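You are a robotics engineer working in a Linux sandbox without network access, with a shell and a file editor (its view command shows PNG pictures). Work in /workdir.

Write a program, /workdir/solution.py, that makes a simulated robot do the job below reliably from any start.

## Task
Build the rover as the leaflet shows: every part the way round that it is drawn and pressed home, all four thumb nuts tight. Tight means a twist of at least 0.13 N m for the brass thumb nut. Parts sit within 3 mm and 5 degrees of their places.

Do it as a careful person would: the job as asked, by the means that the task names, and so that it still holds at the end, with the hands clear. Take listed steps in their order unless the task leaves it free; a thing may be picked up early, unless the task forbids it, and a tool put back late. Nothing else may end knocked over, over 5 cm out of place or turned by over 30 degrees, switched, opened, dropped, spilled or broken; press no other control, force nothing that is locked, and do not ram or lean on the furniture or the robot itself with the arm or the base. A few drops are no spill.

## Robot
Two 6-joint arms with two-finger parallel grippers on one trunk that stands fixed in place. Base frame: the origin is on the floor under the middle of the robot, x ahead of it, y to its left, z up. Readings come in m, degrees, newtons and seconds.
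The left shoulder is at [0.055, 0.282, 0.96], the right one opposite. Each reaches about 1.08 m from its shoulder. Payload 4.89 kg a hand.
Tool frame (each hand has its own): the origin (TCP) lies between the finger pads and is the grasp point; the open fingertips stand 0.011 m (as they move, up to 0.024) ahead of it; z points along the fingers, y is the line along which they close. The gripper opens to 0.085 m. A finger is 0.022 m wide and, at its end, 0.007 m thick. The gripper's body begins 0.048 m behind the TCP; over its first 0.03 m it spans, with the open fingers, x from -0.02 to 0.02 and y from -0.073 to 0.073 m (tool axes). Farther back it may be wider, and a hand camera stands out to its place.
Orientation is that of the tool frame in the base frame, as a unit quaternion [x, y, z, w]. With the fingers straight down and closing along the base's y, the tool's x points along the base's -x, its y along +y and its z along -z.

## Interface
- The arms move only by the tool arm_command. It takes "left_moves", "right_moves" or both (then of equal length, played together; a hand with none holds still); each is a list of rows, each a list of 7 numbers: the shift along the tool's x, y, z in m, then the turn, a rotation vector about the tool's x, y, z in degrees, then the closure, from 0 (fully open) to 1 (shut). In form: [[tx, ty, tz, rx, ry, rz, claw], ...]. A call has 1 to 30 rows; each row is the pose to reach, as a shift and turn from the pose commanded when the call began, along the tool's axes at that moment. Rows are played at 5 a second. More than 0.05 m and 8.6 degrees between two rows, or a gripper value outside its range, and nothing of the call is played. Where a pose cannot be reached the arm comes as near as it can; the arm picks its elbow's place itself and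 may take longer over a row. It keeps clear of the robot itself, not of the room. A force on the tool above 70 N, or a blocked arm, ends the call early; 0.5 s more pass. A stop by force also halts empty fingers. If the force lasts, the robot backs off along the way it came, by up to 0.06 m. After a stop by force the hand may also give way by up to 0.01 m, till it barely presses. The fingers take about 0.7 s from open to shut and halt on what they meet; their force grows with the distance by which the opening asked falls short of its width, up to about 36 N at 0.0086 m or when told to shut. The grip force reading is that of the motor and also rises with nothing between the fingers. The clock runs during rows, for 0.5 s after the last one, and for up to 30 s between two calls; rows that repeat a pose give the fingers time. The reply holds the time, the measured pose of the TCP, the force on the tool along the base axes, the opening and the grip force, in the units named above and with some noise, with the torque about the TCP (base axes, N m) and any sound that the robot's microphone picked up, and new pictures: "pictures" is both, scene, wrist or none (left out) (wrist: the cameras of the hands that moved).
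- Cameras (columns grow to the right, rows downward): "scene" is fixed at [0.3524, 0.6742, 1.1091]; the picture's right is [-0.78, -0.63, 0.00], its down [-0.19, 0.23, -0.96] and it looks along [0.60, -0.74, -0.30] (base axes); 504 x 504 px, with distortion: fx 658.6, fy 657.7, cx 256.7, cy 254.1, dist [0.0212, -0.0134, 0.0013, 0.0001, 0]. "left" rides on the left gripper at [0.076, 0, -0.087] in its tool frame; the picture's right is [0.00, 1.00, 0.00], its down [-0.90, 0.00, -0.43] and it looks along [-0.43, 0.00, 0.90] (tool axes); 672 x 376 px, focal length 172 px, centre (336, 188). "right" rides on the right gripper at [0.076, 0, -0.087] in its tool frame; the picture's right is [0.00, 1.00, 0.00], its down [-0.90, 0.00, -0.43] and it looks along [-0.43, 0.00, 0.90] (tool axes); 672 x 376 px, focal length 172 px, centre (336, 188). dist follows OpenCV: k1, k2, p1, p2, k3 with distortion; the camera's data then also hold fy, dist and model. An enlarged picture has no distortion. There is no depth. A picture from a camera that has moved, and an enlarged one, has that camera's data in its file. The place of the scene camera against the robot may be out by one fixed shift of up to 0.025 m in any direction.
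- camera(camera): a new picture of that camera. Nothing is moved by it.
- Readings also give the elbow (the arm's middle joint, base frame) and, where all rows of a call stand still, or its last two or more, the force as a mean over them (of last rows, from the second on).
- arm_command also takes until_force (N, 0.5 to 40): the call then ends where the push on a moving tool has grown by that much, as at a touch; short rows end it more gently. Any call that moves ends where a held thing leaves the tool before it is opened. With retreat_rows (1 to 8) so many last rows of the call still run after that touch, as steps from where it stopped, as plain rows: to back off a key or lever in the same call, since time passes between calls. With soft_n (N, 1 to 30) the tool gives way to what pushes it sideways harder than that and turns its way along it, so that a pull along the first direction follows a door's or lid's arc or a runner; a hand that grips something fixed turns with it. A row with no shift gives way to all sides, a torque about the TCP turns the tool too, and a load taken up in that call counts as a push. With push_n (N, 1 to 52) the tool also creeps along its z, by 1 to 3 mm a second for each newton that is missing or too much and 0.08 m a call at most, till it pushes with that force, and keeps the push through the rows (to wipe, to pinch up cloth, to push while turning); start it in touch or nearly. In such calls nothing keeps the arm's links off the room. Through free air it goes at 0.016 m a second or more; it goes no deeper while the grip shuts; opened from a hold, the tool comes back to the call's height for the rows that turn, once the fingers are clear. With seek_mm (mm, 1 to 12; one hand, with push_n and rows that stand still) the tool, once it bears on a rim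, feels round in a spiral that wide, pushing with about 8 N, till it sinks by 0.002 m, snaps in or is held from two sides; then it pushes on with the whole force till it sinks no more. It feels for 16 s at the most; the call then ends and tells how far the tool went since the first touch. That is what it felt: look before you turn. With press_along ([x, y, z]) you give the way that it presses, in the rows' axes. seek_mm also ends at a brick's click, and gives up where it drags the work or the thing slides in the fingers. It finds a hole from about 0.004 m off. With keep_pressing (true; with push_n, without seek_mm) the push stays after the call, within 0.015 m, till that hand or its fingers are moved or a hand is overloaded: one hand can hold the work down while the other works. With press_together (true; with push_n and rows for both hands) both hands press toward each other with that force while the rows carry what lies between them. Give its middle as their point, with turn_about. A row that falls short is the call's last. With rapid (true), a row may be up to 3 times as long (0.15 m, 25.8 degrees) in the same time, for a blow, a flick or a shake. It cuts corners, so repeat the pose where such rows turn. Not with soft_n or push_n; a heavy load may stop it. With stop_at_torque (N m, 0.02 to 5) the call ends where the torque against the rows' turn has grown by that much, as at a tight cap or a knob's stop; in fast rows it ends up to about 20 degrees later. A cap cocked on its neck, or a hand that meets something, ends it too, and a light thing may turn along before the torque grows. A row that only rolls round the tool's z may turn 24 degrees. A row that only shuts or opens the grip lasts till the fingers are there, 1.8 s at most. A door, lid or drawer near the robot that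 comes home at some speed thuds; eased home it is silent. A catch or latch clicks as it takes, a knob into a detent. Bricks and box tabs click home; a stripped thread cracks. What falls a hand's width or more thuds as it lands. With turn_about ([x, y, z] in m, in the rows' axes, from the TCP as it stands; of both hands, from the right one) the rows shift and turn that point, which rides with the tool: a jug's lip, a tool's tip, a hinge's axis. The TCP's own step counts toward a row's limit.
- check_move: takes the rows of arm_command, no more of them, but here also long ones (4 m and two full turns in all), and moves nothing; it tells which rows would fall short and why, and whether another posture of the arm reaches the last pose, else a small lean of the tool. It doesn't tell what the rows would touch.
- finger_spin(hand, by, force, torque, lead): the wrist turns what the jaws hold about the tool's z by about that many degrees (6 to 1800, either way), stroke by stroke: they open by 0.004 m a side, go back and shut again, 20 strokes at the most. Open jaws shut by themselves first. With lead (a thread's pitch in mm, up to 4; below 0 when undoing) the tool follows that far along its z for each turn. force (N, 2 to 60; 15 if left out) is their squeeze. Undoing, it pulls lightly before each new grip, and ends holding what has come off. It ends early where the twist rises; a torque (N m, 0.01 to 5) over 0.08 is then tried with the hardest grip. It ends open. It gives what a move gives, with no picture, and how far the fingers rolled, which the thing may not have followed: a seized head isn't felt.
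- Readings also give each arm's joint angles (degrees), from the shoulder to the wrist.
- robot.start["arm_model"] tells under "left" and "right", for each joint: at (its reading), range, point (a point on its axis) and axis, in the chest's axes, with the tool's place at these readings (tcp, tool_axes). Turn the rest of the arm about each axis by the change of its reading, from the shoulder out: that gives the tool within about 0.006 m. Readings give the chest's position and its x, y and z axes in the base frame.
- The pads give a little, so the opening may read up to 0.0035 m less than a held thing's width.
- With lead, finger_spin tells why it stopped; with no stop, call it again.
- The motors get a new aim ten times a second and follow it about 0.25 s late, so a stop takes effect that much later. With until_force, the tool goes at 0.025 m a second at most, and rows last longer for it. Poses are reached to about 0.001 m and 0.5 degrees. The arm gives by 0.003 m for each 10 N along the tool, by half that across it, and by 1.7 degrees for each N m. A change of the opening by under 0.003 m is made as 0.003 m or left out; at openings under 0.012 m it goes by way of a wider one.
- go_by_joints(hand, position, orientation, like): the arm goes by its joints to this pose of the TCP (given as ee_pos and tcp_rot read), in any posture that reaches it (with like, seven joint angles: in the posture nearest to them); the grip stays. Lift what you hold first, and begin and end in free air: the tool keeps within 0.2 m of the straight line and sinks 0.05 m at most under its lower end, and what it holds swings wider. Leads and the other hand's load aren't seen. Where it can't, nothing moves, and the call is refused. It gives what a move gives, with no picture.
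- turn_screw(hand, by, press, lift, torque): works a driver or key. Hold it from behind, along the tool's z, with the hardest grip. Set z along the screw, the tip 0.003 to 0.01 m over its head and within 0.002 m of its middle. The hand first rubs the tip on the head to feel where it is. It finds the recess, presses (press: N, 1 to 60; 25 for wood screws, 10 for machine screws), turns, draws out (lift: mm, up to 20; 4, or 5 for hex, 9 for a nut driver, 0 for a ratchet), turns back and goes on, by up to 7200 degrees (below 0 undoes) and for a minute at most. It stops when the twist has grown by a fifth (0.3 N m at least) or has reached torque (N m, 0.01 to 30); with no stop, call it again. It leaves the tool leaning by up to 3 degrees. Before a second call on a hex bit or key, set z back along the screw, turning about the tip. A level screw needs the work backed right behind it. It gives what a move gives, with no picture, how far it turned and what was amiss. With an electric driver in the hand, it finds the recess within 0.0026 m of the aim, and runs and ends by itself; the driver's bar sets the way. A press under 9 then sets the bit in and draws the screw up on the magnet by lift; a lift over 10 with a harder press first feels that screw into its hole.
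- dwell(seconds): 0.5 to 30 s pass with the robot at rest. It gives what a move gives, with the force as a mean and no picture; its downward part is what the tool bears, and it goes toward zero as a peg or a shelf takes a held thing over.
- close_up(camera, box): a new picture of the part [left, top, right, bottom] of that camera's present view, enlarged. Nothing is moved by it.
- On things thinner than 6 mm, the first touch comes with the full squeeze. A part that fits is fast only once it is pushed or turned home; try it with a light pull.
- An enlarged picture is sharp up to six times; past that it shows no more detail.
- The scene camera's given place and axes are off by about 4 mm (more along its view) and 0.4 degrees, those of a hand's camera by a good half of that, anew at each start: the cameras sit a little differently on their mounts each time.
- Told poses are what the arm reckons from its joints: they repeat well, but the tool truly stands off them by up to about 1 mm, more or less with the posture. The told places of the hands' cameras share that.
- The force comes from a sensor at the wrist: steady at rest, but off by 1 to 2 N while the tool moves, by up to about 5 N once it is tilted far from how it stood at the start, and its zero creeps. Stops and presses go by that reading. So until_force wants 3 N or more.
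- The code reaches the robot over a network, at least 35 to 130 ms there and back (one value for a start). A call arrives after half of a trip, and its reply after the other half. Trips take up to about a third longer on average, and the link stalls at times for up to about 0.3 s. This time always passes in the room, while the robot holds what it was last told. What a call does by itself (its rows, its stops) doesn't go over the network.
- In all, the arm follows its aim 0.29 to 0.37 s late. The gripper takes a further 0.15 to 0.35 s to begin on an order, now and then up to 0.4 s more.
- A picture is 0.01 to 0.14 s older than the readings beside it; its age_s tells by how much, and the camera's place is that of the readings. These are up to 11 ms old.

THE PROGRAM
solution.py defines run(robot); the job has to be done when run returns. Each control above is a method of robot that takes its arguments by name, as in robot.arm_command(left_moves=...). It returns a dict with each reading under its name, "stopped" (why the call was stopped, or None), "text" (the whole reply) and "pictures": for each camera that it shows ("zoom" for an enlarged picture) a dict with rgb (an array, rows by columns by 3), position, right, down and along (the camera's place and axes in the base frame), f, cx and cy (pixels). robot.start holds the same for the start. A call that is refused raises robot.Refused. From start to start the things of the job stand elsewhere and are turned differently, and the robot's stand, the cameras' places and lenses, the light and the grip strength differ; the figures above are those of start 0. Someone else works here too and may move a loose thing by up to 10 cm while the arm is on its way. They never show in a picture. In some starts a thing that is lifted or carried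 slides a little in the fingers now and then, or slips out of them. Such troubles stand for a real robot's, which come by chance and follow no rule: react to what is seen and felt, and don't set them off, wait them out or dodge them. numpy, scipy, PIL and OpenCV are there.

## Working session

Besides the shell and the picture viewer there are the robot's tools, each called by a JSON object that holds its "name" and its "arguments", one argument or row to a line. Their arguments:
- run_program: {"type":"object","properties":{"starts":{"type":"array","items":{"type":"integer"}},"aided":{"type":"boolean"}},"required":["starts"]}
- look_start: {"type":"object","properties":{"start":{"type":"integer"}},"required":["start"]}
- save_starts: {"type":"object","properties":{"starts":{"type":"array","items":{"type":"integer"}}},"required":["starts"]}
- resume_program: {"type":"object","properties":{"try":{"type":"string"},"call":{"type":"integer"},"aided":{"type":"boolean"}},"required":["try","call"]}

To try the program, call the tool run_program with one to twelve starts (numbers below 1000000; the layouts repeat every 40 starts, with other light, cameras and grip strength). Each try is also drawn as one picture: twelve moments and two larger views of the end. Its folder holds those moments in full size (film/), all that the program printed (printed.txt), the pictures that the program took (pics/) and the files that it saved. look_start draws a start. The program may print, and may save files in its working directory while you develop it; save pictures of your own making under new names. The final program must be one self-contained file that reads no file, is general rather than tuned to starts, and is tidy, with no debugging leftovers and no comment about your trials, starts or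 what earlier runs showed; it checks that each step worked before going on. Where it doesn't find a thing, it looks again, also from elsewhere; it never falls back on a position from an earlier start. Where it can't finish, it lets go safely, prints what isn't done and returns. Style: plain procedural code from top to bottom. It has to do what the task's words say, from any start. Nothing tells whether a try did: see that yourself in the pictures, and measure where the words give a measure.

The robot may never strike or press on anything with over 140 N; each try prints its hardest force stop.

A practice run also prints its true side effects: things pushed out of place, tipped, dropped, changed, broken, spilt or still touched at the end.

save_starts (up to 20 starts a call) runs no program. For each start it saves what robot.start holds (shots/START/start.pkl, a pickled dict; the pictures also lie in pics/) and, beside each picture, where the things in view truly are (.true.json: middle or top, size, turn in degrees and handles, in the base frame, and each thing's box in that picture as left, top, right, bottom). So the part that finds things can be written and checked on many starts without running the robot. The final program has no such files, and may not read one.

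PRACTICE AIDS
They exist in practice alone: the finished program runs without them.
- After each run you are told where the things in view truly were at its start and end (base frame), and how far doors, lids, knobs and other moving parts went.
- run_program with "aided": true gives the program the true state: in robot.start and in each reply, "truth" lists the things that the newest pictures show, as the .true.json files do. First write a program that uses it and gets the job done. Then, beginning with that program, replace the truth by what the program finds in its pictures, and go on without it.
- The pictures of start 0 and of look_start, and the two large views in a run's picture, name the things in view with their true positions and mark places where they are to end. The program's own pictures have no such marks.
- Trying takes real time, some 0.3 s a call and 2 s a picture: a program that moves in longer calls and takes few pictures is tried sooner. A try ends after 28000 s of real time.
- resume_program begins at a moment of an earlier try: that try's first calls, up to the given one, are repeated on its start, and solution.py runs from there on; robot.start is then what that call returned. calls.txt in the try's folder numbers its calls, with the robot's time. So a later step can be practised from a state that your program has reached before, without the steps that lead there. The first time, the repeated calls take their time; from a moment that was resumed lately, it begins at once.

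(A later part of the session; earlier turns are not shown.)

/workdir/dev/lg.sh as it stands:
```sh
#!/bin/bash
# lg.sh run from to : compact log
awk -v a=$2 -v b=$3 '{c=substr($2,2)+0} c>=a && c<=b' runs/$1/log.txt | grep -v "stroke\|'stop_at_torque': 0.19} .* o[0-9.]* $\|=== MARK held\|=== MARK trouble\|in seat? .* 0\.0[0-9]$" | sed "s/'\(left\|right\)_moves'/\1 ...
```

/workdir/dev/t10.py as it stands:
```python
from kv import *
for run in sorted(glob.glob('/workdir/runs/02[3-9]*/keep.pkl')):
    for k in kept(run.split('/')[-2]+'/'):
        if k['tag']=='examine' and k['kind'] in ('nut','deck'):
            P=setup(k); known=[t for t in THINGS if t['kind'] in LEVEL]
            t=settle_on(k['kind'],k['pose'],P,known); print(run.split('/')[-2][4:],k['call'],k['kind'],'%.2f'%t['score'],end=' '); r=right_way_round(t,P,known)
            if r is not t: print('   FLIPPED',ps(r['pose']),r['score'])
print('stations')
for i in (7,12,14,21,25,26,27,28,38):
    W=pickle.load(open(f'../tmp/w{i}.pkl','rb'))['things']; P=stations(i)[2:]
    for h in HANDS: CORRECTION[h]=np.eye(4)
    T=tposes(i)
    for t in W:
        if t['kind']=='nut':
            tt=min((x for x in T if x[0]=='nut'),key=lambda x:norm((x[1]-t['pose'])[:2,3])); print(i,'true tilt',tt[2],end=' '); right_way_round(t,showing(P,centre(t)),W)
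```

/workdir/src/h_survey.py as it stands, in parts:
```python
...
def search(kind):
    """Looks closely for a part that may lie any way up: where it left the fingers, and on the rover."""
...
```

```bash
cd /workdir; bash dev/lg.sh 029_start52 78 116 210; echo ....; bash dev/lg.sh 029_start52 603 765 210
```

```text
 116 c78 seated [0.4 0.4 0.8] [-0.1 2. 0. ] 0.77 []
 116 c78 === MARK battery cpu 53 real 233
 122 c82 examine bumper [ 735.7 -171.9 753.6] [-147.2 84.9 26.8] -> [ 735.6 -173.6 752.4] [ 65. 82.6 175.2] [0.69 0.69]
 122 c82 plan right 19.1 None tilts [30, 60] [ 20. -22.3 3. ] [-150. 90. 0.]
 129 c84 pick bumper right width 18 32 last look [ 0.1 0.2 -0. ] [-0. 0. 0.] 0.68
 132 c85 > {right: 8, uf: 6} F[1.0, -0.9, 0.1] T[0.1, 0.17, -0.1] o32.6 
 133 c86 gripped [ 0. -0.3 0.5] [ 0. -0.1 0.2] 18.9
 138 c89 hold bumper [-0.1 0.2 -0.1] [0.2 0. 0. ] 0.77 slid [ 0.1 0.2 -0.5] [ 0.2 0. -0.8] 0.77
 141 c90 > {right: 9, uf: 8} F[0.0, -0.2, 3.4] T[0.06, 0.08, 0.03] o18.5 
 141 c90 put down [-0.7 0.4 -0.5] [-0. 0. 0.]
 149 c96 examine bumper [ 708.6 -415.4 781.5] [-119.8 -0.2 -90. ] -> [ 707.2 -414.3 782.3] [-115.9 -0. -90. ] [0.62]
 149 c96 plan right 6.4 1 tilts [60, 30] [35.7 0. 22.8] [-180. 0. 150.]
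 153 c98 pick bumper right width 15 29 last look [ 0.2 -0.3 -0.3] [-0. 0. 0.] 0.57
 156 c99 > {right: 8, uf: 6} F[1.1, -1.6, -0.8] T[-0.03, 0.26, -0.18] o28.9 
 157 c100 gripped [ 0.4 -0.2 0.3] [ 0.2 0.2 -0.4] 15.2
 163 c103 hold bumper [-0.2 0.1 0. ] [ 0. -0. 0.4] 0.79 slid [-2.5 0. 2.9] [-0.1 -0.1 -0.4] 0.82
 163 c104 rover [801.2 47.4 739.8] [ 0.2 -0.1 -0. ] 0.56
 166 c106 hold bumper [-0.1 0.1 0. ] [0. 0. 0.3] 0.74 slid [-2.3 0.1 2.7] [-0. -0. -0.4] 0.77
 166 c107 rover [800.9 47.5 739.9] [ 0.3 -0.1 -0.1] 0.50
 166 c107 lined up [ 0.36 -0.41 10.45]
 168 c108 > {right: 5, uf: 12} F[0.1, 0.2, 3.9] T[-0.06, -0.07, 0.04] o15.2 
 168 c108 went in [ 0.11 -0.07 1.52] [0.1, 0.2, 3.9]
 168 c108 pressed [ 0.11 -0.07 1.52] [0.1, 0.2, 3.9]
 172 c110 easiest right 0.9198847299364082 1.9201727580227024
 175 c112 > {right: 3, uf: 8} F[-1.3, 0.9, 4.7] T[0.17, -0.06, 0.05] o85.1 
 178 c113 > {right: 10, push_n: 52} F[-12.7, -1.4, 52.2] T[0.43, 0.21, 0.17] o86.9 heard: snap
 178 c113 pushed [0.4 3.7 1.3] [ 0.2 1.4 -0.3]
 179 c115 rover [801.2 46. 739.7] [-0. -0.1 -0.1] 0.55
 179 c116 seated [ 0.4 0.8 -0.8] [ 0.1 2.5 -0.4] 0.75 [snap]
 179 c116 === MARK bumper cpu 61 real 310
....
1120 c603 seated [-0.1 0.3 -0. ] [-0. 0.3 -0. ] 0.57 []
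1120 c603 === MARK nut cpu 206 real 2759
1127 c607 examine board [ 849.3 -354.5 752.4] [-88.3 -0.8 31.4] -> [ 849.6 -355.1 751.1] [-88.4 -0. 32.4] [0.44]
1127 c607 plan right 5.0 0 tilts [17, 15] [-4.1 -0.5 17.2] [ -0. 0. 165.]
1129 c609 pick board right width 59.0 73.0 last look [0.1 0.1 0.1] [-0. 0. 0.] 0.51
1132 c610 > {right: 8, uf: 6} F[-0.3, 0.1, 0.3] T[-0.02, -0.07, 0.03] o72.9 
1134 c611 gripped [-0. -0.3 0.5] [ 0.1 -0.3 -0.1] 58.8
1139 c614 hold board [0.1 0.1 0.1] [-0. -0.2 -0.2] 0.49 slid [0.1 0.1 0.1] [ 0. -0.2 -0.2] 0.49
1139 c615 rover [803.6 48.9 739.5] [-3.8 -0. -0. ] 0.29
1143 c616 lined up [-0.46 0.33 15.37]
1144 c617 > {right: 5, uf: 12} F[0.0, -0.4, 4.8] T[0.04, -0.03, 0.04] o58.8 
1144 c617 went in [ 0.37 -0.52 1.41] [0.0, -0.4, 4.8]
1147 c618 > {right: 8, push_n: 35} F[-8.4, -5.5, 34.7] T[-0.03, 0.08, 0.03] o58.8 heard: snap
1147 c618 pressed at [ -4.2 -14.9 76.8] [ 0. -0.2 164.4]
1148 c619 > {right: 4, push_n: 2} F[-0.1, -0.6, 3.6] T[0.08, -0.23, 0.0] o58.8 
1148 c619 pressed [ 0.4 -0.29 0.25] [-0.1, -0.6, 3.6]
1151 c622 rover [804. 48.5 739.6] [-3.7 -0. -0.1] 0.36
1151 c623 seated [ 0.1 -0.2 0. ] [ 0.1 0. -0.4] 0.52 [snap]
1151 c623 === MARK board cpu 212 real 2807
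1159 c627 examine sensor [ 912.6 -144.1 753.7] [107.5 -89.4 -36.2] -> [ 912.9 -145.1 753. ] [143.8 -90. 0. ] [0.6]
1159 c627 plan right 6.5 0 tilts [60, 30] [ 0. -13. 31.3] [ 90. 0. 150.]
1165 c629 pick sensor right width 44.8 53.8 last look [ 0.5 0.1 -0.2] [-0. 0. 0.] 0.63
1168 c630 > {right: 8, uf: 6} F[-1.8, -0.3, 0.6] T[-0.01, -0.18, -0.07] o53.3 
1170 c631 gripped [ 0.4 -0.1 -0.3] [-0.1 -0.1 0.1] 44.8
1175 c634 hold sensor [-0.5 0.1 0.2] [-0. -0. -0.6] 0.56 slid [-0.9 0.1 0.7] [-0. -0. -0.4] 0.57
1175 c635 rover [803.6 48.6 739.5] [-3.5 -0. -0. ] 0.54
1179 c637 hold sensor [-0.5 0.1 0.2] [-0. -0. -0.7] 0.53 slid [-0.9 0.1 0.6] [ 0. -0. -0.5] 0.54
1179 c638 rover [803.8 48.6 739.4] [-3.5 -0.1 0. ] 0.55
1179 c638 lined up [ 0.13 0.27 11.79]
1184 c639 > {right: 5, uf: 12} F[-1.3, 0.6, 2.8] T[0.05, -0.2, -0.02] o44.8 
1184 c639 went in [0.79 0.63 1.54] [-1.3, 0.6, 2.8]
1184 c639 pressed [0.79 0.63 1.54] [-1.3, 0.6, 2.8]
1187 c641 easiest right 0.9260921042684644 1.4806156343090011
1191 c643 > {right: 3, uf: 8} F[-0.7, -0.2, 4.5] T[0.2, 0.0, 0.06] o85.1 
1193 c644 > {right: 10, push_n: 52} F[-9.4, -4.1, 53.6] T[0.41, 0.35, 0.0] o87.3 
1193 c644 pushed [0.4 1.7 0.9] [-0.3 1.1 -0.7]
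1195 c645 easiest right 0.9208463693169575 1.517144711841626
1198 c647 > {right: 4, uf: 8} F[0.3, -0.3, 3.4] T[0.11, -0.02, 0.02] o85.1 stopped in row 4
1201 c648 > {right: 10, push_n: 52} F[-8.1, 2.9, 51.7] T[0.71, 0.27, -0.05] o85.8 
1201 c648 pushed [1.2 4.8 2.4] [ 0.4 1.8 -0.7]
1203 c649 easiest right 0.9176197285627387 1.6605109789224226
1206 c651 > {right: 4, uf: 8} F[0.2, -0.1, 2.3] T[0.12, -0.04, 0.02] o85.1 stopped in row 4
1209 c652 > {right: 10, push_n: 52} F[-1.5, 10.4, 48.7] T[0.48, 0.34, -0.03] o81.8 
1209 c652 pushed [ 2.6 6.9 -4.2] [ 0.1 1.8 -0.9]
1210 c654 rover [804.6 42.2 739.6] [-4. -0. 0.1] 0.08
1210 c654 TROUBLE the rover is not where it was
1221 c681 rover in stock [804. 35.5 740. ] [-3.9 0. -0. ] [0.11 0.42]
1221 c681 stock tan 47 lea 29 whi 29 cha 100 lam 49
1232 c685 in seat? sensor [ 0. -0. 1.1] [-0.5 -0.1 0.2] 0.49
1232 c685 easiest left 0.9260947786196587 1.2165107210352883
1236 c687 > {left: 3, uf: 8} F[0.1, -0.8, 2.9] T[0.24, 0.13, 0.01] o85.1 
1238 c688 > {left: 10, push_n: 52} F[-11.3, 3.2, 53.2] T[0.93, 0.4, 0.14] o87.3 
1238 c688 pushed [0.7 0.1 0.3] [ 0.3 1.1 -0.7]
1240 c689 easiest left 0.9208463693169575 1.0233931087857102
1244 c691 > {left: 4, uf: 8} F[-0.3, -1.0, 1.6] T[0.18, 0.01, -0.02] o85.1 stopped in row 4
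1246 c692 > {left: 10, push_n: 52} F[-9.8, 6.1, 52.7] T[1.7, 0.42, 0.18] o87.3 
1246 c692 pushed [0.8 1. 1.6] [ 0.4 2.6 -1. ]
1248 c693 easiest left 0.9176222310862917 1.0228551514828548
1251 c695 > {left: 4, uf: 8} F[-1.3, 0.3, 2.4] T[0.09, 0.01, 0.02] o85.1 stopped in row 4
1254 c696 > {left: 10, push_n: 52} F[-3.6, 10.2, 47.0] T[0.59, 0.43, -0.05] o81.8 
1254 c696 pushed [ 2.9 2.7 -5.6] [ 0.1 1. -0.7]
1255 c697 > {left: 4} F[0.1, -0.3, -0.4] T[0.07, 0.03, -0.03] o85.1 heard: snap
1255 c698 rover [806.3 30.6 740. ] [-3.9 -0. 0.2] 0.16
1255 c698 TROUBLE the rover is not where it was
1267 c725 rover in stock [804.7 22.2 740. ] [-3.6 0. -0. ] [0.42 0.42]
1267 c725 stock tan 47 lea 29 whi 29 cha 100 lam 51 sen 52
1277 c729 in seat? sensor [0.2 0. 0.1] [-0.1 0.3 0.1] 0.50
1277 c729 easiest left 0.9260947786196587 1.2777158694471227
1282 c731 > {left: 3, uf: 8} F[0.6, -0.6, 1.3] T[0.16, 0.05, -0.04] o85.1 
1285 c732 > {left: 10, push_n: 52} F[-7.8, 7.7, 52.2] T[1.06, 0.33, 0.05] o86.9 
1285 c732 pushed [0.7 1.8 0.9] [ 0.6 1.5 -0.8]
1286 c733 easiest left 0.9208463693169575 1.0704583411656383
1289 c735 > {left: 4, uf: 8} F[-0.7, 0.9, 6.8] T[0.41, 0.04, 0.01] o85.5 
1292 c736 > {left: 10, push_n: 52} F[-8.4, 11.2, 53.2] T[2.24, 0.26, 0.22] o85.8 
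1292 c736 pushed [1.9 4.2 0.7] [ 0.2 3.6 -1. ]
1294 c737 easiest left 0.9176197285627387 1.0311211886423
1297 c739 > {left: 4, uf: 8} F[-0.3, -1.4, 1.3] T[0.17, 0.03, -0.01] o85.5 stopped in row 4
1300 c740 > {left: 10, push_n: 52} F[-6.7, 10.0, 50.9] T[2.27, 0.43, 0.11] o86.6 
1300 c740 pushed [1.4 3.6 2.4] [ 0.6 3.6 -0.6]
1301 c742 rover [807.6 14.8 739.9] [-3.9 -0. 0.2] 0.48
1301 c743 seated [ 0.1 -0. 0.2] [-0.1 -0.1 0.3] 0.43 []
1301 c743 === MARK sensor cpu 242 real 3041
1310 c747 examine lamp [ 859.6 -288. 756.2] [131.7 84.3 139.4] -> [ 859.8 -289. 754.8] [ 39.5 81.3 -128.7] [0.5 0.49]
1310 c747 plan right 7.7 0 tilts [50, 45] [ 0. -20. 17.5] [ -90. 0. -135.]
1314 c749 pick lamp right width 17.8 31.8 last look [ 0.4 -0.1 -0.4] [-0. 0. 0.] 0.39
1317 c750 > {right: 8, uf: 6} F[-0.7, 0.3, 2.5] T[0.0, 0.13, 0.02] o32.6 
1318 c751 gripped [-0.1 -0.1 -0.4] [ 0.2 -0.3 -0.2] 17.8
1323 c754 hold lamp [0.3 0.1 0.2] [0. 0. 0.5] 0.45 slid [0.1 0.1 0.9] [0. 0. 1.2] 0.43
1323 c755 rover [807.5 15.7 739.9] [-3.9 0.1 0.1] 0.55
1327 c757 hold lamp [0.2 0.1 0.1] [-0. -0. 0.2] 0.33 slid [0. 0.1 1.2] [0. 0. 1.6] 0.33
1327 c758 rover [807.4 15.9 739.9] [-3.9 0. 0.1] 0.53
1327 c758 lined up [-0.29 -0.81 10.74]
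1331 c759 > {right: 5, uf: 12} F[-2.0, -0.1, 2.6] T[0.11, -0.31, -0.17] o17.8 
1331 c759 went in [0.76 0.49 0.92] [-2.0, -0.1, 2.6]
1333 c760 > {right: 8, push_n: 35} F[-9.6, -0.1, 34.3] T[0.37, 0.07, 0.03] o17.8 heard: snap
1333 c760 pressed at [ 0.6 -91.5 71.5] [ -90.2 0.6 -133.6]
1335 c761 > {right: 4, push_n: 2} F[-1.9, -0.1, 3.5] T[-0.01, -0.19, -0.03] o17.8 
1335 c761 pressed [ 0.83 0.75 -0.24] [-1.9, -0.1, 3.5]
1338 c764 rover [806.6 16.1 739.8] [-4.7 0. 0.1] 0.53
1338 c765 seated [ 0.2 0. -1. ] [-0. -0.1 -0.2] 0.18 [snap]
1338 c765 === MARK lamp cpu 249 real 3094
```

```bash
cd /workdir; for r in 40 47 55; do echo == $r; grep -h "nut on\|nut started\|TROUBLE\|examine nut\|MARK nut\|plan.*" runs/029_start$r/log.txt | awk '/examine nut/{f=1} f' | cut -c1-170 | head -24; done; grep -h "nut on\|nut started" runs/029_start52/log.txt | cut -c1-150
```

```text
== 40
 530 c326 examine nut [ 957.5 -248.7  744.8] [-132.4    4.1    6. ] -> [ 956.  -250.7  745.2] [-133.5   -0.    -0. ] [0.61 0.6 ]
 530 c326 plan right 3.2 22 tilts [15, 15] [-0.   0.  29.7] [ 90.   0. 165.]
 544 c334 TROUBLE the nut cannot be put in as it is held
 580 c373 examine nut [ 912.  -379.2  746.9] [-66.3  -2.3  -8.6] -> [ 912.  -380.2  746.3] [-4.1 -8.2 -0.9] [0.61 0.61]
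 580 c373 plan right 3.7 19 tilts [8, 0] [-0.   0.  27.4] [ 90.   0. 180.]
 598 c383 nut on [-1.04  0.44  4.33] [0.0, -0.1, 0.0] [-0.4 -0.1 26.9] [  90.     0.  -179.9]
 602 c384 nut started [-0.16 -0.14  3.63] [-0.2, -0.3, -0.9]
 682 c414 === MARK nut cpu 146 real 1265
 690 c418 examine nut [ 957.9 -178.6  748.5] [ 70.2  -0.7 -11.1] -> [ 957.8 -180.3  746.1] [-4.2  7.8  0.6] [0.59 0.6 ]
 690 c418 plan right 4.0 19 tilts [17, 15] [-0.   0.  29.7] [ 90.   0. 165.]
 704 c424 TROUBLE the arm did not get there
 707 c425 TROUBLE the nut slipped in the fingers
 737 c460 examine nut [ 813.1 -139.8  741.5] [113.    6.8  -0.5] -> [ 813.5 -140.2  737.3] [112.1  -0.    0. ] [0.59 0.58]
 737 c460 plan right 3.2 7 tilts [0, 0] [-0.   0.  28.9] [-90.   0. 180.]
 755 c470 nut on [-0.22  0.02  0.44] [-0.2, 0.1, -0.9] [ 0.3 -0.  29.1] [-90.   -0.7 180. ]
 758 c471 nut started [ 0.08  0.2  -0.56] [-0.5, -0.1, -1.4]
 878 c506 TROUBLE the nut did not get tight
1014 c570 TROUBLE the nut did not get tight
1153 c634 TROUBLE the nut did not get tight
== 47
 567 c365 examine nut [738.2 -37.8 737.6] [-10.5   0.6   0.3] -> [738.7 -40.  739.8] [ 0.8  0.  -0. ] [0.63 0.64]
 567 c365 plan left 2.6 11 tilts [0, 0] [-0.   0.  27.4] [-90.   0. 180.]
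 586 c375 nut on [-0.33  0.39  3.92] [0.2, 0.3, 0.3] [-0.5 -0.3 27.1] [ -90.     0.5 -180. ]
 590 c376 nut started [-0.24  0.58  3.42] [1.6, 0.7, -1.0]
 672 c406 === MARK nut cpu 139 real 1191
 678 c410 examine nut [ 886.1 -349.1  744.8] [169.5  -1.   -1.1] -> [ 886.3 -350.2  739.5] [165.9  -0.    0. ] [0.58 0.58]
 678 c410 plan right 3.7 38 tilts [15, 15] [ 0.  -0.  29.7] [-90.   0. 165.]
 692 c416 TROUBLE the arm did not get there
 724 c455 examine nut [ 869.8 -285.7  758.3] [-162.7   15.4  171.6] -> [ 868.7 -285.8  744.1] [ 7.1 -0.  -0. ] [0.43 0.5 ]
 724 c455 plan right 3.1 14 tilts [0, 0] [-0.   0.  27.4] [-90.   0. 180.]
 742 c465 nut on [-0.26 -0.52  5.99] [1.6, -0.3, 0.8] [ 0.8 -0.  27.3] [ -90.     0.3 -180. ]
 746 c466 nut started [-0.22 -0.28  5.29] [1.3, -0.3, 1.0]
 828 c496 === MARK nut cpu 154 real 1677
 834 c500 examine nut [ 938.2 -202.4  747.1] [-52.    1.2   0.4] -> [ 937.6 -202.5  745.1] [2.6 0.  0. ] [0.57 0.58]
 834 c500 plan right 3.2 26 tilts [15, 15] [-0.   0.  29.7] [ 90.   0. 165.]
 843 c505 TROUBLE the nut slipped in the fingers
 874 c540 examine nut [ 903.4 -384.1  749.1] [144.6  16.2   3.3] -> [ 904.6 -381.2  739.5] [145.2  -0.    0. ] [0.45]
 874 c540 plan right 4.6 3 tilts [0, 0] [-0.   0.  28.9] [ 90.   0. 180.]
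 882 c542 TROUBLE the nut is not where it was
 906 c577 examine nut [ 905.2 -381.3  741.6] [99.9 -1.4  1.5] -> [ 904.8 -381.1  739.1] [ 0.6 -0.  -0. ] [0.61 0.62]
 906 c577 plan right 3.5 26 tilts [15, 15] [-0.   0.  29.7] [ 90.   0. 165.]
 920 c583 TROUBLE the arm did not get there
 954 c622 examine nut [ 903.  -380.2  743.5] [-85.   -5.9   2.6] -> [ 903.6 -380.8  739.8] [-82.9   0.   -0. ] [0.61 0.61]
 954 c622 plan right 3.3 26 tilts [15, 15] [-0.   0.  29.7] [ 90.   0. 165.]
== 55
 575 c377 examine nut [ 802.1 -137.7  748.9] [21.7 -0.   0.3] -> [ 801.1 -138.1  745.1] [ 4.3 -0.  -0. ] [0.56 0.56]
 575 c377 plan right 3.5 26 tilts [15, 15] [-0.   0.  29.7] [ 90.   0. 165.]
 590 c383 TROUBLE the arm did not get there
 623 c422 examine nut [ 739.1 -185.1  745.2] [-94.7  29.7   2.2] -> [ 738.3 -185.1  742.6] [-93.8  27.2   1.6] [0.61 0.61]
 623 c422 plan right 4.5 41 tilts [12, 15] [ 0.  -0.  29.7] [  90.    0. -165.]
 641 c432 nut on [0.43 0.4  3.87] [-0.8, 0.4, 0.9] [-7.8  0.1 29. ] [  90.   -15.  -179.9]
 643 c433 nut started [ 1.27 -3.08  3.67] [-1.1, 1.3, 1.3]
 728 c463 === MARK nut cpu 167 real 1363
 733 c467 examine nut [ 903.2 -284.6  746.8] [-116.5    2.3    0.6] -> [ 902.1 -285.1  745.2] [ 1.5  0.  -0. ] [0.54 0.54]
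 733 c467 plan right 2.2 14 tilts [0, 0] [-0.   0.  27.4] [-90.   0. 180.]
 749 c477 nut on [0.28 0.37 4.47] [-1.0, -0.8, -0.4] [ 0.1  0.1 27.6] [-90.   -0.2 179.9]
 753 c478 nut started [-0.21  0.4   3.97] [-0.8, -0.6, -0.5]
 833 c508 === MARK nut cpu 174 real 1792
 838 c512 examine nut [ 820.4 -257.9  746.9] [-10.    0.6  -1.3] -> [ 819.2 -258.1  745. ] [ 0.1  0.  -0. ] [0.54 0.54]
 838 c512 plan right 2.3 13 tilts [0, 0] [-0.   0.  27.4] [-90.   0. 180.]
 855 c522 nut on [ 0.17 -0.27  4.58] [-0.6, 0.6, 1.0] [-0.5  0.1 27.9] [ -90.     0.5 -180. ]
 858 c523 nut started [ 0.28 -0.27  3.88] [0.6, -0.5, 0.6]
 940 c553 === MARK nut cpu 180 real 2236
 946 c557 examine nut [ 801.5 -138.   747.4] [-179.4    2.    -1.6] -> [ 801.5 -138.   745. ] [ 1. -0. -0.] [0.58 0.59]
 946 c557 plan right 3.6 3 tilts [15, 15] [-0.   0.  29.7] [ 90.   0. 165.]
 960 c563 TROUBLE the arm did not get there
 994 c602 examine nut [ 802.6 -138.1  749.5] [-169.6   -0.2   -0.1] -> [ 801.4 -138.3  744.3] [-1.3  0.  -0. ] [0.39 0.52]
 994 c602 plan right 4.2 15 tilts [15, 15] [ 0.  -0.  29.7] [-90.   0. 165.]
1010 c608 TROUBLE the arm did not get there
 657 c421 nut on [-0.13 -0.27  4.37] [0.4, -0.3, 1.3] [ 0.3  0.1 27.3] [ -90.    -0.1 -180. ]
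 661 c422 nut started [-0.2   0.35  3.37] [-0.3, -0.2, 0.5]
 773 c466 nut on [-0.37  0.64  4.62] [0.3, -0.4, 1.0] [-0.   0.1 27.8] [-90.   -0.1 180. ]
 776 c467 nut started [-0.4   0.37  3.92] [-0.4, -0.9, 0.8]
 885 c511 nut on [ 0.32 -0.8   4.25] [0.0, -0.2, 0.1] [ 7.2  0.1 28.5] [  90.    15.6 -179.9]
 890 c512 nut started [ 0.29 -0.39  3.55] [0.6, 0.4, -0.2]
1026 c570 nut on [0.59 0.14 4.68] [0.1, -0.1, 0.1] [-1.9  0.4 33.4] [-90.    3.2 180. ]
1029 c571 nut started [0.29 0.17 4.68] [-0.9, -0.6, 2.2]
```

```bash
cd /workdir/dev; time python t10.py 2>&1 | cut -c1-150
```

```text
start34 362 deck 0.59 start34 382 nut 0.54 collar [0.15 0.02] [ 1. -1.] [0.54 0.46]
start34 433 nut 0.54 collar [0.15 0.02] [ 1. -1.] [0.54 0.46]
start34 470 nut 0.54 collar [0.15 0.06] [ 1. -1.] [0.54 0.45]
start34 515 nut 0.55 collar [0.15 0.03] [ 1. -1.] [0.55 0.46]
start34 592 nut 0.54 collar [0.15 0.  ] [ 1. -1.] [0.54 0.43]
start34 635 nut 0.52 collar [0.15 0.01] [ 1. -1.] [0.52 0.42]
start34 678 nut 0.55 collar [0.15 0.01] [ 1. -1.] [0.55 0.43]
start34 723 nut 0.57 collar [0.15 0.02] [ 1. -1.] [0.57 0.45]
start34 766 nut 0.56 collar [0.15 0.04] [ 1. -1.] [0.56 0.45]
start34 809 nut 0.57 collar [0.15 0.04] [ 1. -1.] [0.57 0.46]
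start34 515 nut 0.45 collar [0.15 0.01] [ 1. -1.] [0.45 0.39]
start34 562 nut 0.53 collar [0.15 0.03] [ 1. -1.] [0.53 0.45]
start34 607 nut 0.50 collar [0.15 0.02] [ 1. -1.] [0.5  0.43]
start40 308 deck 0.63 start40 326 nut 0.61 collar [0.15 0.02] [ 1. -1.] [0.61 0.51]
start40 373 nut 0.60 collar [0.15 0.03] [ 1. -1.] [0.6 0.5]
start40 418 nut 0.60 collar [0.15 0.02] [ 1. -1.] [0.6  0.53]
start40 460 nut 0.58 collar [0.15 0.24] [ 1. -1.] [0.58 0.57]
   FLIPPED [ 813.3 -140.3  750.7] [ -69.08    2.96 -179.03] 0.5682573204064597
start47 347 deck 0.59 start47 365 nut 0.64 collar [0.15 0.1 ] [ 1. -1.] [0.64 0.51]
start47 410 nut 0.54 collar [0.15 0.08] [ 1. -1.] [0.54 0.45]
start47 455 nut 0.50 collar [0.15 0.1 ] [ 1. -1.] [0.5  0.43]
start47 500 nut 0.58 collar [0.15 0.1 ] [ 1. -1.] [0.58 0.49]
start47 540 nut 0.60 collar [0.15 0.09] [ 1. -1.] [0.6 0.5]
start47 577 nut 0.63 collar [0.15 0.1 ] [ 1. -1.] [0.63 0.51]
start47 622 nut 0.61 collar [0.15 0.08] [ 1. -1.] [0.61 0.5 ]
start47 667 nut 0.57 collar [0.15 0.07] [ 1. -1.] [0.57 0.5 ]
start47 712 nut 0.61 collar [0.15 0.11] [ 1. -1.] [0.61 0.5 ]
start47 757 nut 0.62 collar [0.15 0.12] [ 1. -1.] [0.62 0.51]
start47 802 nut 0.57 collar [0.15 0.09] [ 1. -1.] [0.57 0.48]
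start47 847 nut 0.62 collar [0.15 0.08] [ 1. -1.] [0.62 0.51]
start47 892 nut 0.63 collar [0.15 0.1 ] [ 1. -1.] [0.63 0.51]
start52 294 deck 0.61 start52 335 deck 0.44    FLIPPED [904.3 285.1 757. ] [163.48  -0.09  -0.34] 0.6006602821901776
start52 393 deck 0.60 start52 411 nut 0.60 collar [0.15 0.  ] [ 1. -1.] [0.6  0.48]
start52 456 nut 0.55 collar [0.15 0.  ] [ 1. -1.] [0.55 0.46]
start52 501 nut 0.59 collar [0.15 0.  ] [ 1. -1.] [0.59 0.48]
start52 546 nut 0.61 collar [0.13 0.03] [ 0.9 -0.9] [0.61 0.54]
start52 560 nut 0.62 collar [0.15 0.09] [ 1. -1.] [0.62 0.51]
start55 359 deck 0.60 start55 377 nut 0.56 collar [0.15 0.05] [ 1. -1.] [0.56 0.49]
start55 422 nut 0.61 collar [0.13 0.05] [ 0.9 -0.9] [0.61 0.49]
start55 467 nut 0.54 collar [0.15 0.06] [ 1. -1.] [0.54 0.47]
start55 512 nut 0.55 collar [0.15 0.06] [ 1. -1.] [0.55 0.47]
start55 557 nut 0.59 collar [0.15 0.05] [ 1. -1.] [0.59 0.51]
start55 602 nut 0.52 collar [0.15 0.07] [ 1. -1.] [0.52 0.43]
start55 647 nut 0.58 collar [0.15 0.08] [ 1. -1.] [0.58 0.48]
start55 692 nut 0.57 collar [0.15 0.06] [ 1. -1.] [0.57 0.47]
start55 737 nut 0.58 collar [0.15 0.06] [ 1. -1.] [0.58 0.48]
stations
7 true tilt 0 collar [0.15 0.03] [ 1. -1.] [0.63 0.54]
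7 true tilt 0 collar [0.15 0.03] [ 1. -1.] [0.44 0.43]
7 true tilt 0 collar [0.15 0.02] [ 1. -1.] [0.4  0.32]
7 true tilt 0 collar [0.15 0.01] [ 1. -1.] [0.37 0.42]
12 true tilt 0 collar [0.15 0.02] [ 1. -1.] [0.61 0.51]
12 true tilt 30 collar [0.13 0.03] [ 0.8 -0.8] [0.57 0.46]
12 true tilt 0 collar [0.15 0.04] [ 1. -1.] [0.51 0.41]
12 true tilt 0 collar [0.15 0.08] [ 1. -1.] [0.47 0.16]
14 true tilt 0 collar [0.15 0.03] [ 1. -1.] [0.55 0.46]
14 true tilt 0 collar [0.15 0.  ] [ 1. -1.] [0.46 0.48]
14 true tilt 0 collar [0.15 0.03] [ 1. -1.] [0.45 0.36]
14 true tilt 0 collar [0.15 0.03] [ 1. -1.] [0.44 0.36]
21 true tilt 0 collar [0.15 0.05] [ 1. -1.] [0.44 0.34]
21 true tilt 0 collar [0.15 0.02] [ 1. -1.] [0.43 0.37]
21 true tilt 0 collar [0.15 0.04] [ 1. -1.] [0.33 0.4 ]
21 true tilt 0 collar [0.13 0.14] [ 0.9 -0.7] [0.29 0.29]
25 true tilt 0 collar [0.15 0.1 ] [ 1. -1.] [0.57 0.27]
25 true tilt 0 collar [0.15 0.13] [ 1. -1.] [0.54 0.13]
25 true tilt 180 collar [0.15 0.02] [ 1. -1.] [0.52 0.19]
25 true tilt 0 collar [0.15 0.01] [ 1. -1.] [0.43 0.35]
26 true tilt 0 collar [0.15 0.02] [ 1. -1.] [0.63 0.62]
26 true tilt 0 collar [0.15 0.04] [ 1. -1.] [0.53 0.37]
26 true tilt 0 collar [0.15 0.02] [ 1. -1.] [0.51 0.41]
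26 true tilt 0 collar [0.15 0.04] [ 1. -1.] [0.5  0.41]
27 true tilt 0 collar [0.15 0.01] [ 1. -1.] [0.55 0.49]
27 true tilt 0 collar [0.15 0.03] [ 1. -1.] [0.48 0.41]
27 true tilt 180 collar [0.14 0.16] [ 0.9 -1. ] [0.47 0.44]
27 true tilt 0 collar [0.15 0.1 ] [ 1. -1.] [0.47 0.13]
28 true tilt 0 collar [0.14 0.03] [ 1. -1.] [0.55 0.38]
28 true tilt 0 collar [0.15 0.03] [ 1. -1.] [0.49 0.45]
28 true tilt 0 collar [0.15 0.04] [ 1. -1.] [0.43 0.36]
28 true tilt 0 collar [0.15 0.01] [ 1. -1.] [0.38 0.44]
38 true tilt 0 collar [0.15 0.02] [ 1. -1.] [0.64 0.61]
38 true tilt 0 collar [0.15 0.02] [ 1. -1.] [0.5  0.39]
38 true tilt 0 collar [0.15 0.02] [ 1. -1.] [0.47 0.4 ]
38 true tilt 0 collar [0.15 0.03] [ 1. -1.] [0.46 0.38]
real	0m26.019s
user	0m18.877s
sys	0m0.976s
```

```bash
cd /workdir; for r in 40 47 52 55; do echo == $r; python - <<EOF
import re
for l in open('runs/029_start$r/log.txt'):
    m=re.search(r'hold (.*?) \[.*\] (\d\.\d\d) slid (.*) (\d\.\d\d)$',l)
    if 'TROUBLE' in l and 'nut' not in l or m and float(m[4])>1.1*float(m[2])+0.02: print(re.sub(' +',' ',l)[:150].rstrip())
EOF
done; bash dev/lg.sh 029_start52 290 407 170 | grep -v "stock"
```

```text
== 40
 191 c117 hold bumper [ 0.3 -0.3 0. ] [-0. 0. -0.4] 0.25 slid [ 0.8 -0.2 1.9] [-0.1 -0.1 1.4] 0.75
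 544 c333 hold nut [ 0.1 -0. 0. ] [-0. 0. -0.2] 0.25 slid [-1.4 -0. 3.6] [-0. 0. 1.9] 0.43
 704 c424 TROUBLE the arm did not get there
== 47
 171 c110 TROUBLE the bumper is not home
 692 c416 TROUBLE the arm did not get there
 920 c583 TROUBLE the arm did not get there
 968 c628 TROUBLE the arm did not get there
1129 c718 TROUBLE the arm did not get there
1175 c763 TROUBLE the arm did not get there
1222 c808 TROUBLE the arm did not get there
1269 c853 TROUBLE the arm did not get there
1318 c898 TROUBLE the arm did not get there
== 52
 308 c198 hold wheel [0.8 0.1 0.1] [ 0.1 0. -0.7] 0.27 slid [0.6 0.1 1.9] [ 0. 0. -3.1] 0.48
 495 c300 TROUBLE the deck slipped in the fingers
 553 c348 hold deck [-0.3 0.4 0.2] [-0.3 -0. -1.3] 0.29 slid [4.9 0.1 1.7] [ 0. -0. 0.2] 0.39
 575 c353 hold deck [-0.2 -0.1 -0.3] [-0. 0.1 0.2] 0.37 slid [ 7. -0. -0.7] [-0. 0.1 -0.1] 0.47
 575 c354 TROUBLE the deck did not go in
 995 c553 hold nut [ 0.1 0.3 -0.1] [-0.4 0.4 -0.4] 0.49 slid [-3.5 -0.4 8. ] [ 0. -0. 9.5] 0.64
1021 c567 hold nut [0.2 0.2 0. ] [ 0. -0. -0.2] 0.14 slid [-1.7 0.4 6.6] [ 0. -0. -3.4] 0.51
1210 c654 TROUBLE the rover is not where it was
1255 c698 TROUBLE the rover is not where it was
== 55
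 78 c52 TROUBLE the blue motor is not where it was
 590 c383 TROUBLE the arm did not get there
 960 c563 TROUBLE the arm did not get there
1010 c608 TROUBLE the arm did not get there
1061 c653 TROUBLE the arm did not get there
1109 c698 TROUBLE the arm did not get there
1154 c744 hold nut [0. 0.2 0.1] [ 0. -0. -0.2] 0.56 slid [-8.2 0.3 5. ] [ -0. -0. -19.5] 0.70
 477 c290 seated [0.3 0.2 0.2] [-0. -0.8 0.1] 0.27 []
 477 c290 === MARK spacer cpu 136 real 753
 483 c294 examine deck [914. 306.7 758.1] [179.1 -1.6 -0.9] -> [914.3 307.1 756.2] [178.6 0. -0. ] [0.61]
 483 c294 plan left 2.5 0 tilts [0, 0] [-0. -4. 29.8] [-90. 0. 180.]
 487 c296 pick deck left width 17.4 31.4 last look [-0.3 0. 0.6] [-0. 0. 0.] 0.59
 490 c297 > {left: 8, uf: 6} F[-0.2, -0.2, -0.5] T[0.03, -0.02, 0.01] o31.8 
 491 c298 gripped [-0.1 0.1 -0.1] [-0.1 0.1 0.2] 18.5
 495 c300 > {left: 16, rapid: True} F[-0.5, 0.0, -0.2] T[0.0, -0.04, -0.01] o0.0 stopped in row 7: the held thing left the tool
 495 c300 TROUBLE the deck slipped in the fingers
 519 c335 examine deck [904.3 283.9 757. ] [-16.2 1.6 0.4] -> [904.3 285.1 756.8] [-16.5 0. 0. ] [0.44]
 519 c335 plan left 2.8 0 tilts [0, 0] [-0. -4. 29.8] [-90. 0. 180.]
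 521 c337 pick deck left width 17.4 31.4 last look [-0.1 -0.1 -0.2] [-0. 0. 0.] 0.45
 524 c338 > {left: 8, uf: 6} F[0.0, -0.5, -0.2] T[0.07, 0.01, 0.01] o31.4 
 525 c339 gripped [-0.3 -0.4 -0.1] [-0.2 -0. -0.2] 18.5
 530 c342 hold deck [ 0. 0.1 -0.1] [-0. 0.1 -0.1] 0.36 slid [4.8 0.1 0. ] [-0. 0. 0.1] 0.40
 530 c343 rover [801.6 46. 739.8] [-0.3 0. 0. ] 0.83
 532 c344 lined up [ 0.71 0.12 13.38]
 534 c345 > {left: 5, uf: 12} F[0.3, -0.5, 0.0] T[0.06, 0.05, 0.0] o18.5 stopped in row 5
 534 c345 went in [-0.53 -0.29 8.28] [0.3, -0.5, 0.0]
 552 c346 > {left: 6, push_n: 10, seek_mm: 3} F[-0.2, 1.5, 7.1] T[0.03, 0.02, 0.1] o18.5 the left tool went since the first touch: [0.0027, 0.0001, -0.0003]
 552 c346 sought [2.47 0.11 8.09] [-0.2, 1.5, 7.1]
 553 c348 hold deck [-0.3 0.4 0.2] [-0.3 -0. -1.3] 0.29 slid [4.9 0.1 1.7] [ 0. -0. 0.2] 0.39
 553 c349 rover [801.7 46.1 739.7] [-0.3 0. 0. ] 0.74
 556 c350 > {left: 5, uf: 12} F[0.3, 0.5, 0.2] T[-0.02, 0.05, -0.01] o18.5 stopped in row 5
 556 c350 went in [-0.08 0.58 8.59] [0.3, 0.5, 0.2]
 574 c351 > {left: 6, push_n: 10, seek_mm: 3} F[-1.3, 1.6, 7.2] T[0.05, 0.02, -0.08] o18.5 the left tool went since the first touch: [0.0029, 0.0006, -0.0005]
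 574 c351 sought [2.65 1.06 8.05] [-1.3, 1.6, 7.2]
 575 c353 hold deck [-0.2 -0.1 -0.3] [-0. 0.1 0.2] 0.37 slid [ 7. -0. -0.7] [-0. 0.1 -0.1] 0.47
 575 c354 rover [801.5 46.3 739.8] [-0.3 0. 0. ] 0.72
 575 c354 TROUBLE the deck did not go in
 582 c356 > {left: 12, uf: 8} F[0.5, -0.1, 2.5] T[0.0, 0.13, 0.01] o18.5 
 582 c356 put down [ 0.4 -0.2 0.6] [-0. 0. 0.]
 610 c393 examine deck [900.6 272.6 757.1] [163.7 0.5 -1.3] -> [901.2 273.7 756.6] [163.6 -0. -0. ] [0.6]
 610 c393 plan left 2.8 0 tilts [0, 0] [-0. -4. 29.8] [-90. 0. 180.]
 614 c395 pick deck left width 17.4 31.4 last look [-0.2 0.3 -0. ] [-0. 0. 0.] 0.56
 616 c396 > {left: 8, uf: 6} F[-0.3, -0.6, 0.2] T[0.1, -0.03, 0.0] o31.8 
 618 c397 gripped [-0.5 -0.1 -0.2] [0.2 0.1 0. ] 18.5
 623 c400 hold deck [ 0.5 0.1 -0.2] [ 0.1 0.1 -0.2] 0.57 slid [ 0.7 0.1 -0.4] [ 0.1 0. -0.2] 0.57
 623 c401 rover [801.8 46. 740.1] [-0.1 -0. 0. ] 0.84
 626 c402 lined up [ 0.03 -0.19 13.45]
 628 c403 > {left: 5, uf: 12} F[0.1, 0.0, 0.6] T[-0.06, 0.09, 0.0] o18.5 
 628 c403 went in [-0.34 0.4 0.12] [0.1, 0.0, 0.6]
 628 c403 pressed [-0.34 0.4 0.12] [0.1, 0.0, 0.6]
 631 c406 rover [801.9 46.1 740.1] [-0.4 0. 0. ] 0.27
 631 c407 seated [-0.5 0.1 -0.2] [ 0.1 -0.1 0.2] 0.60 []
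 631 c407 === MARK deck cpu 163 real 1008
```

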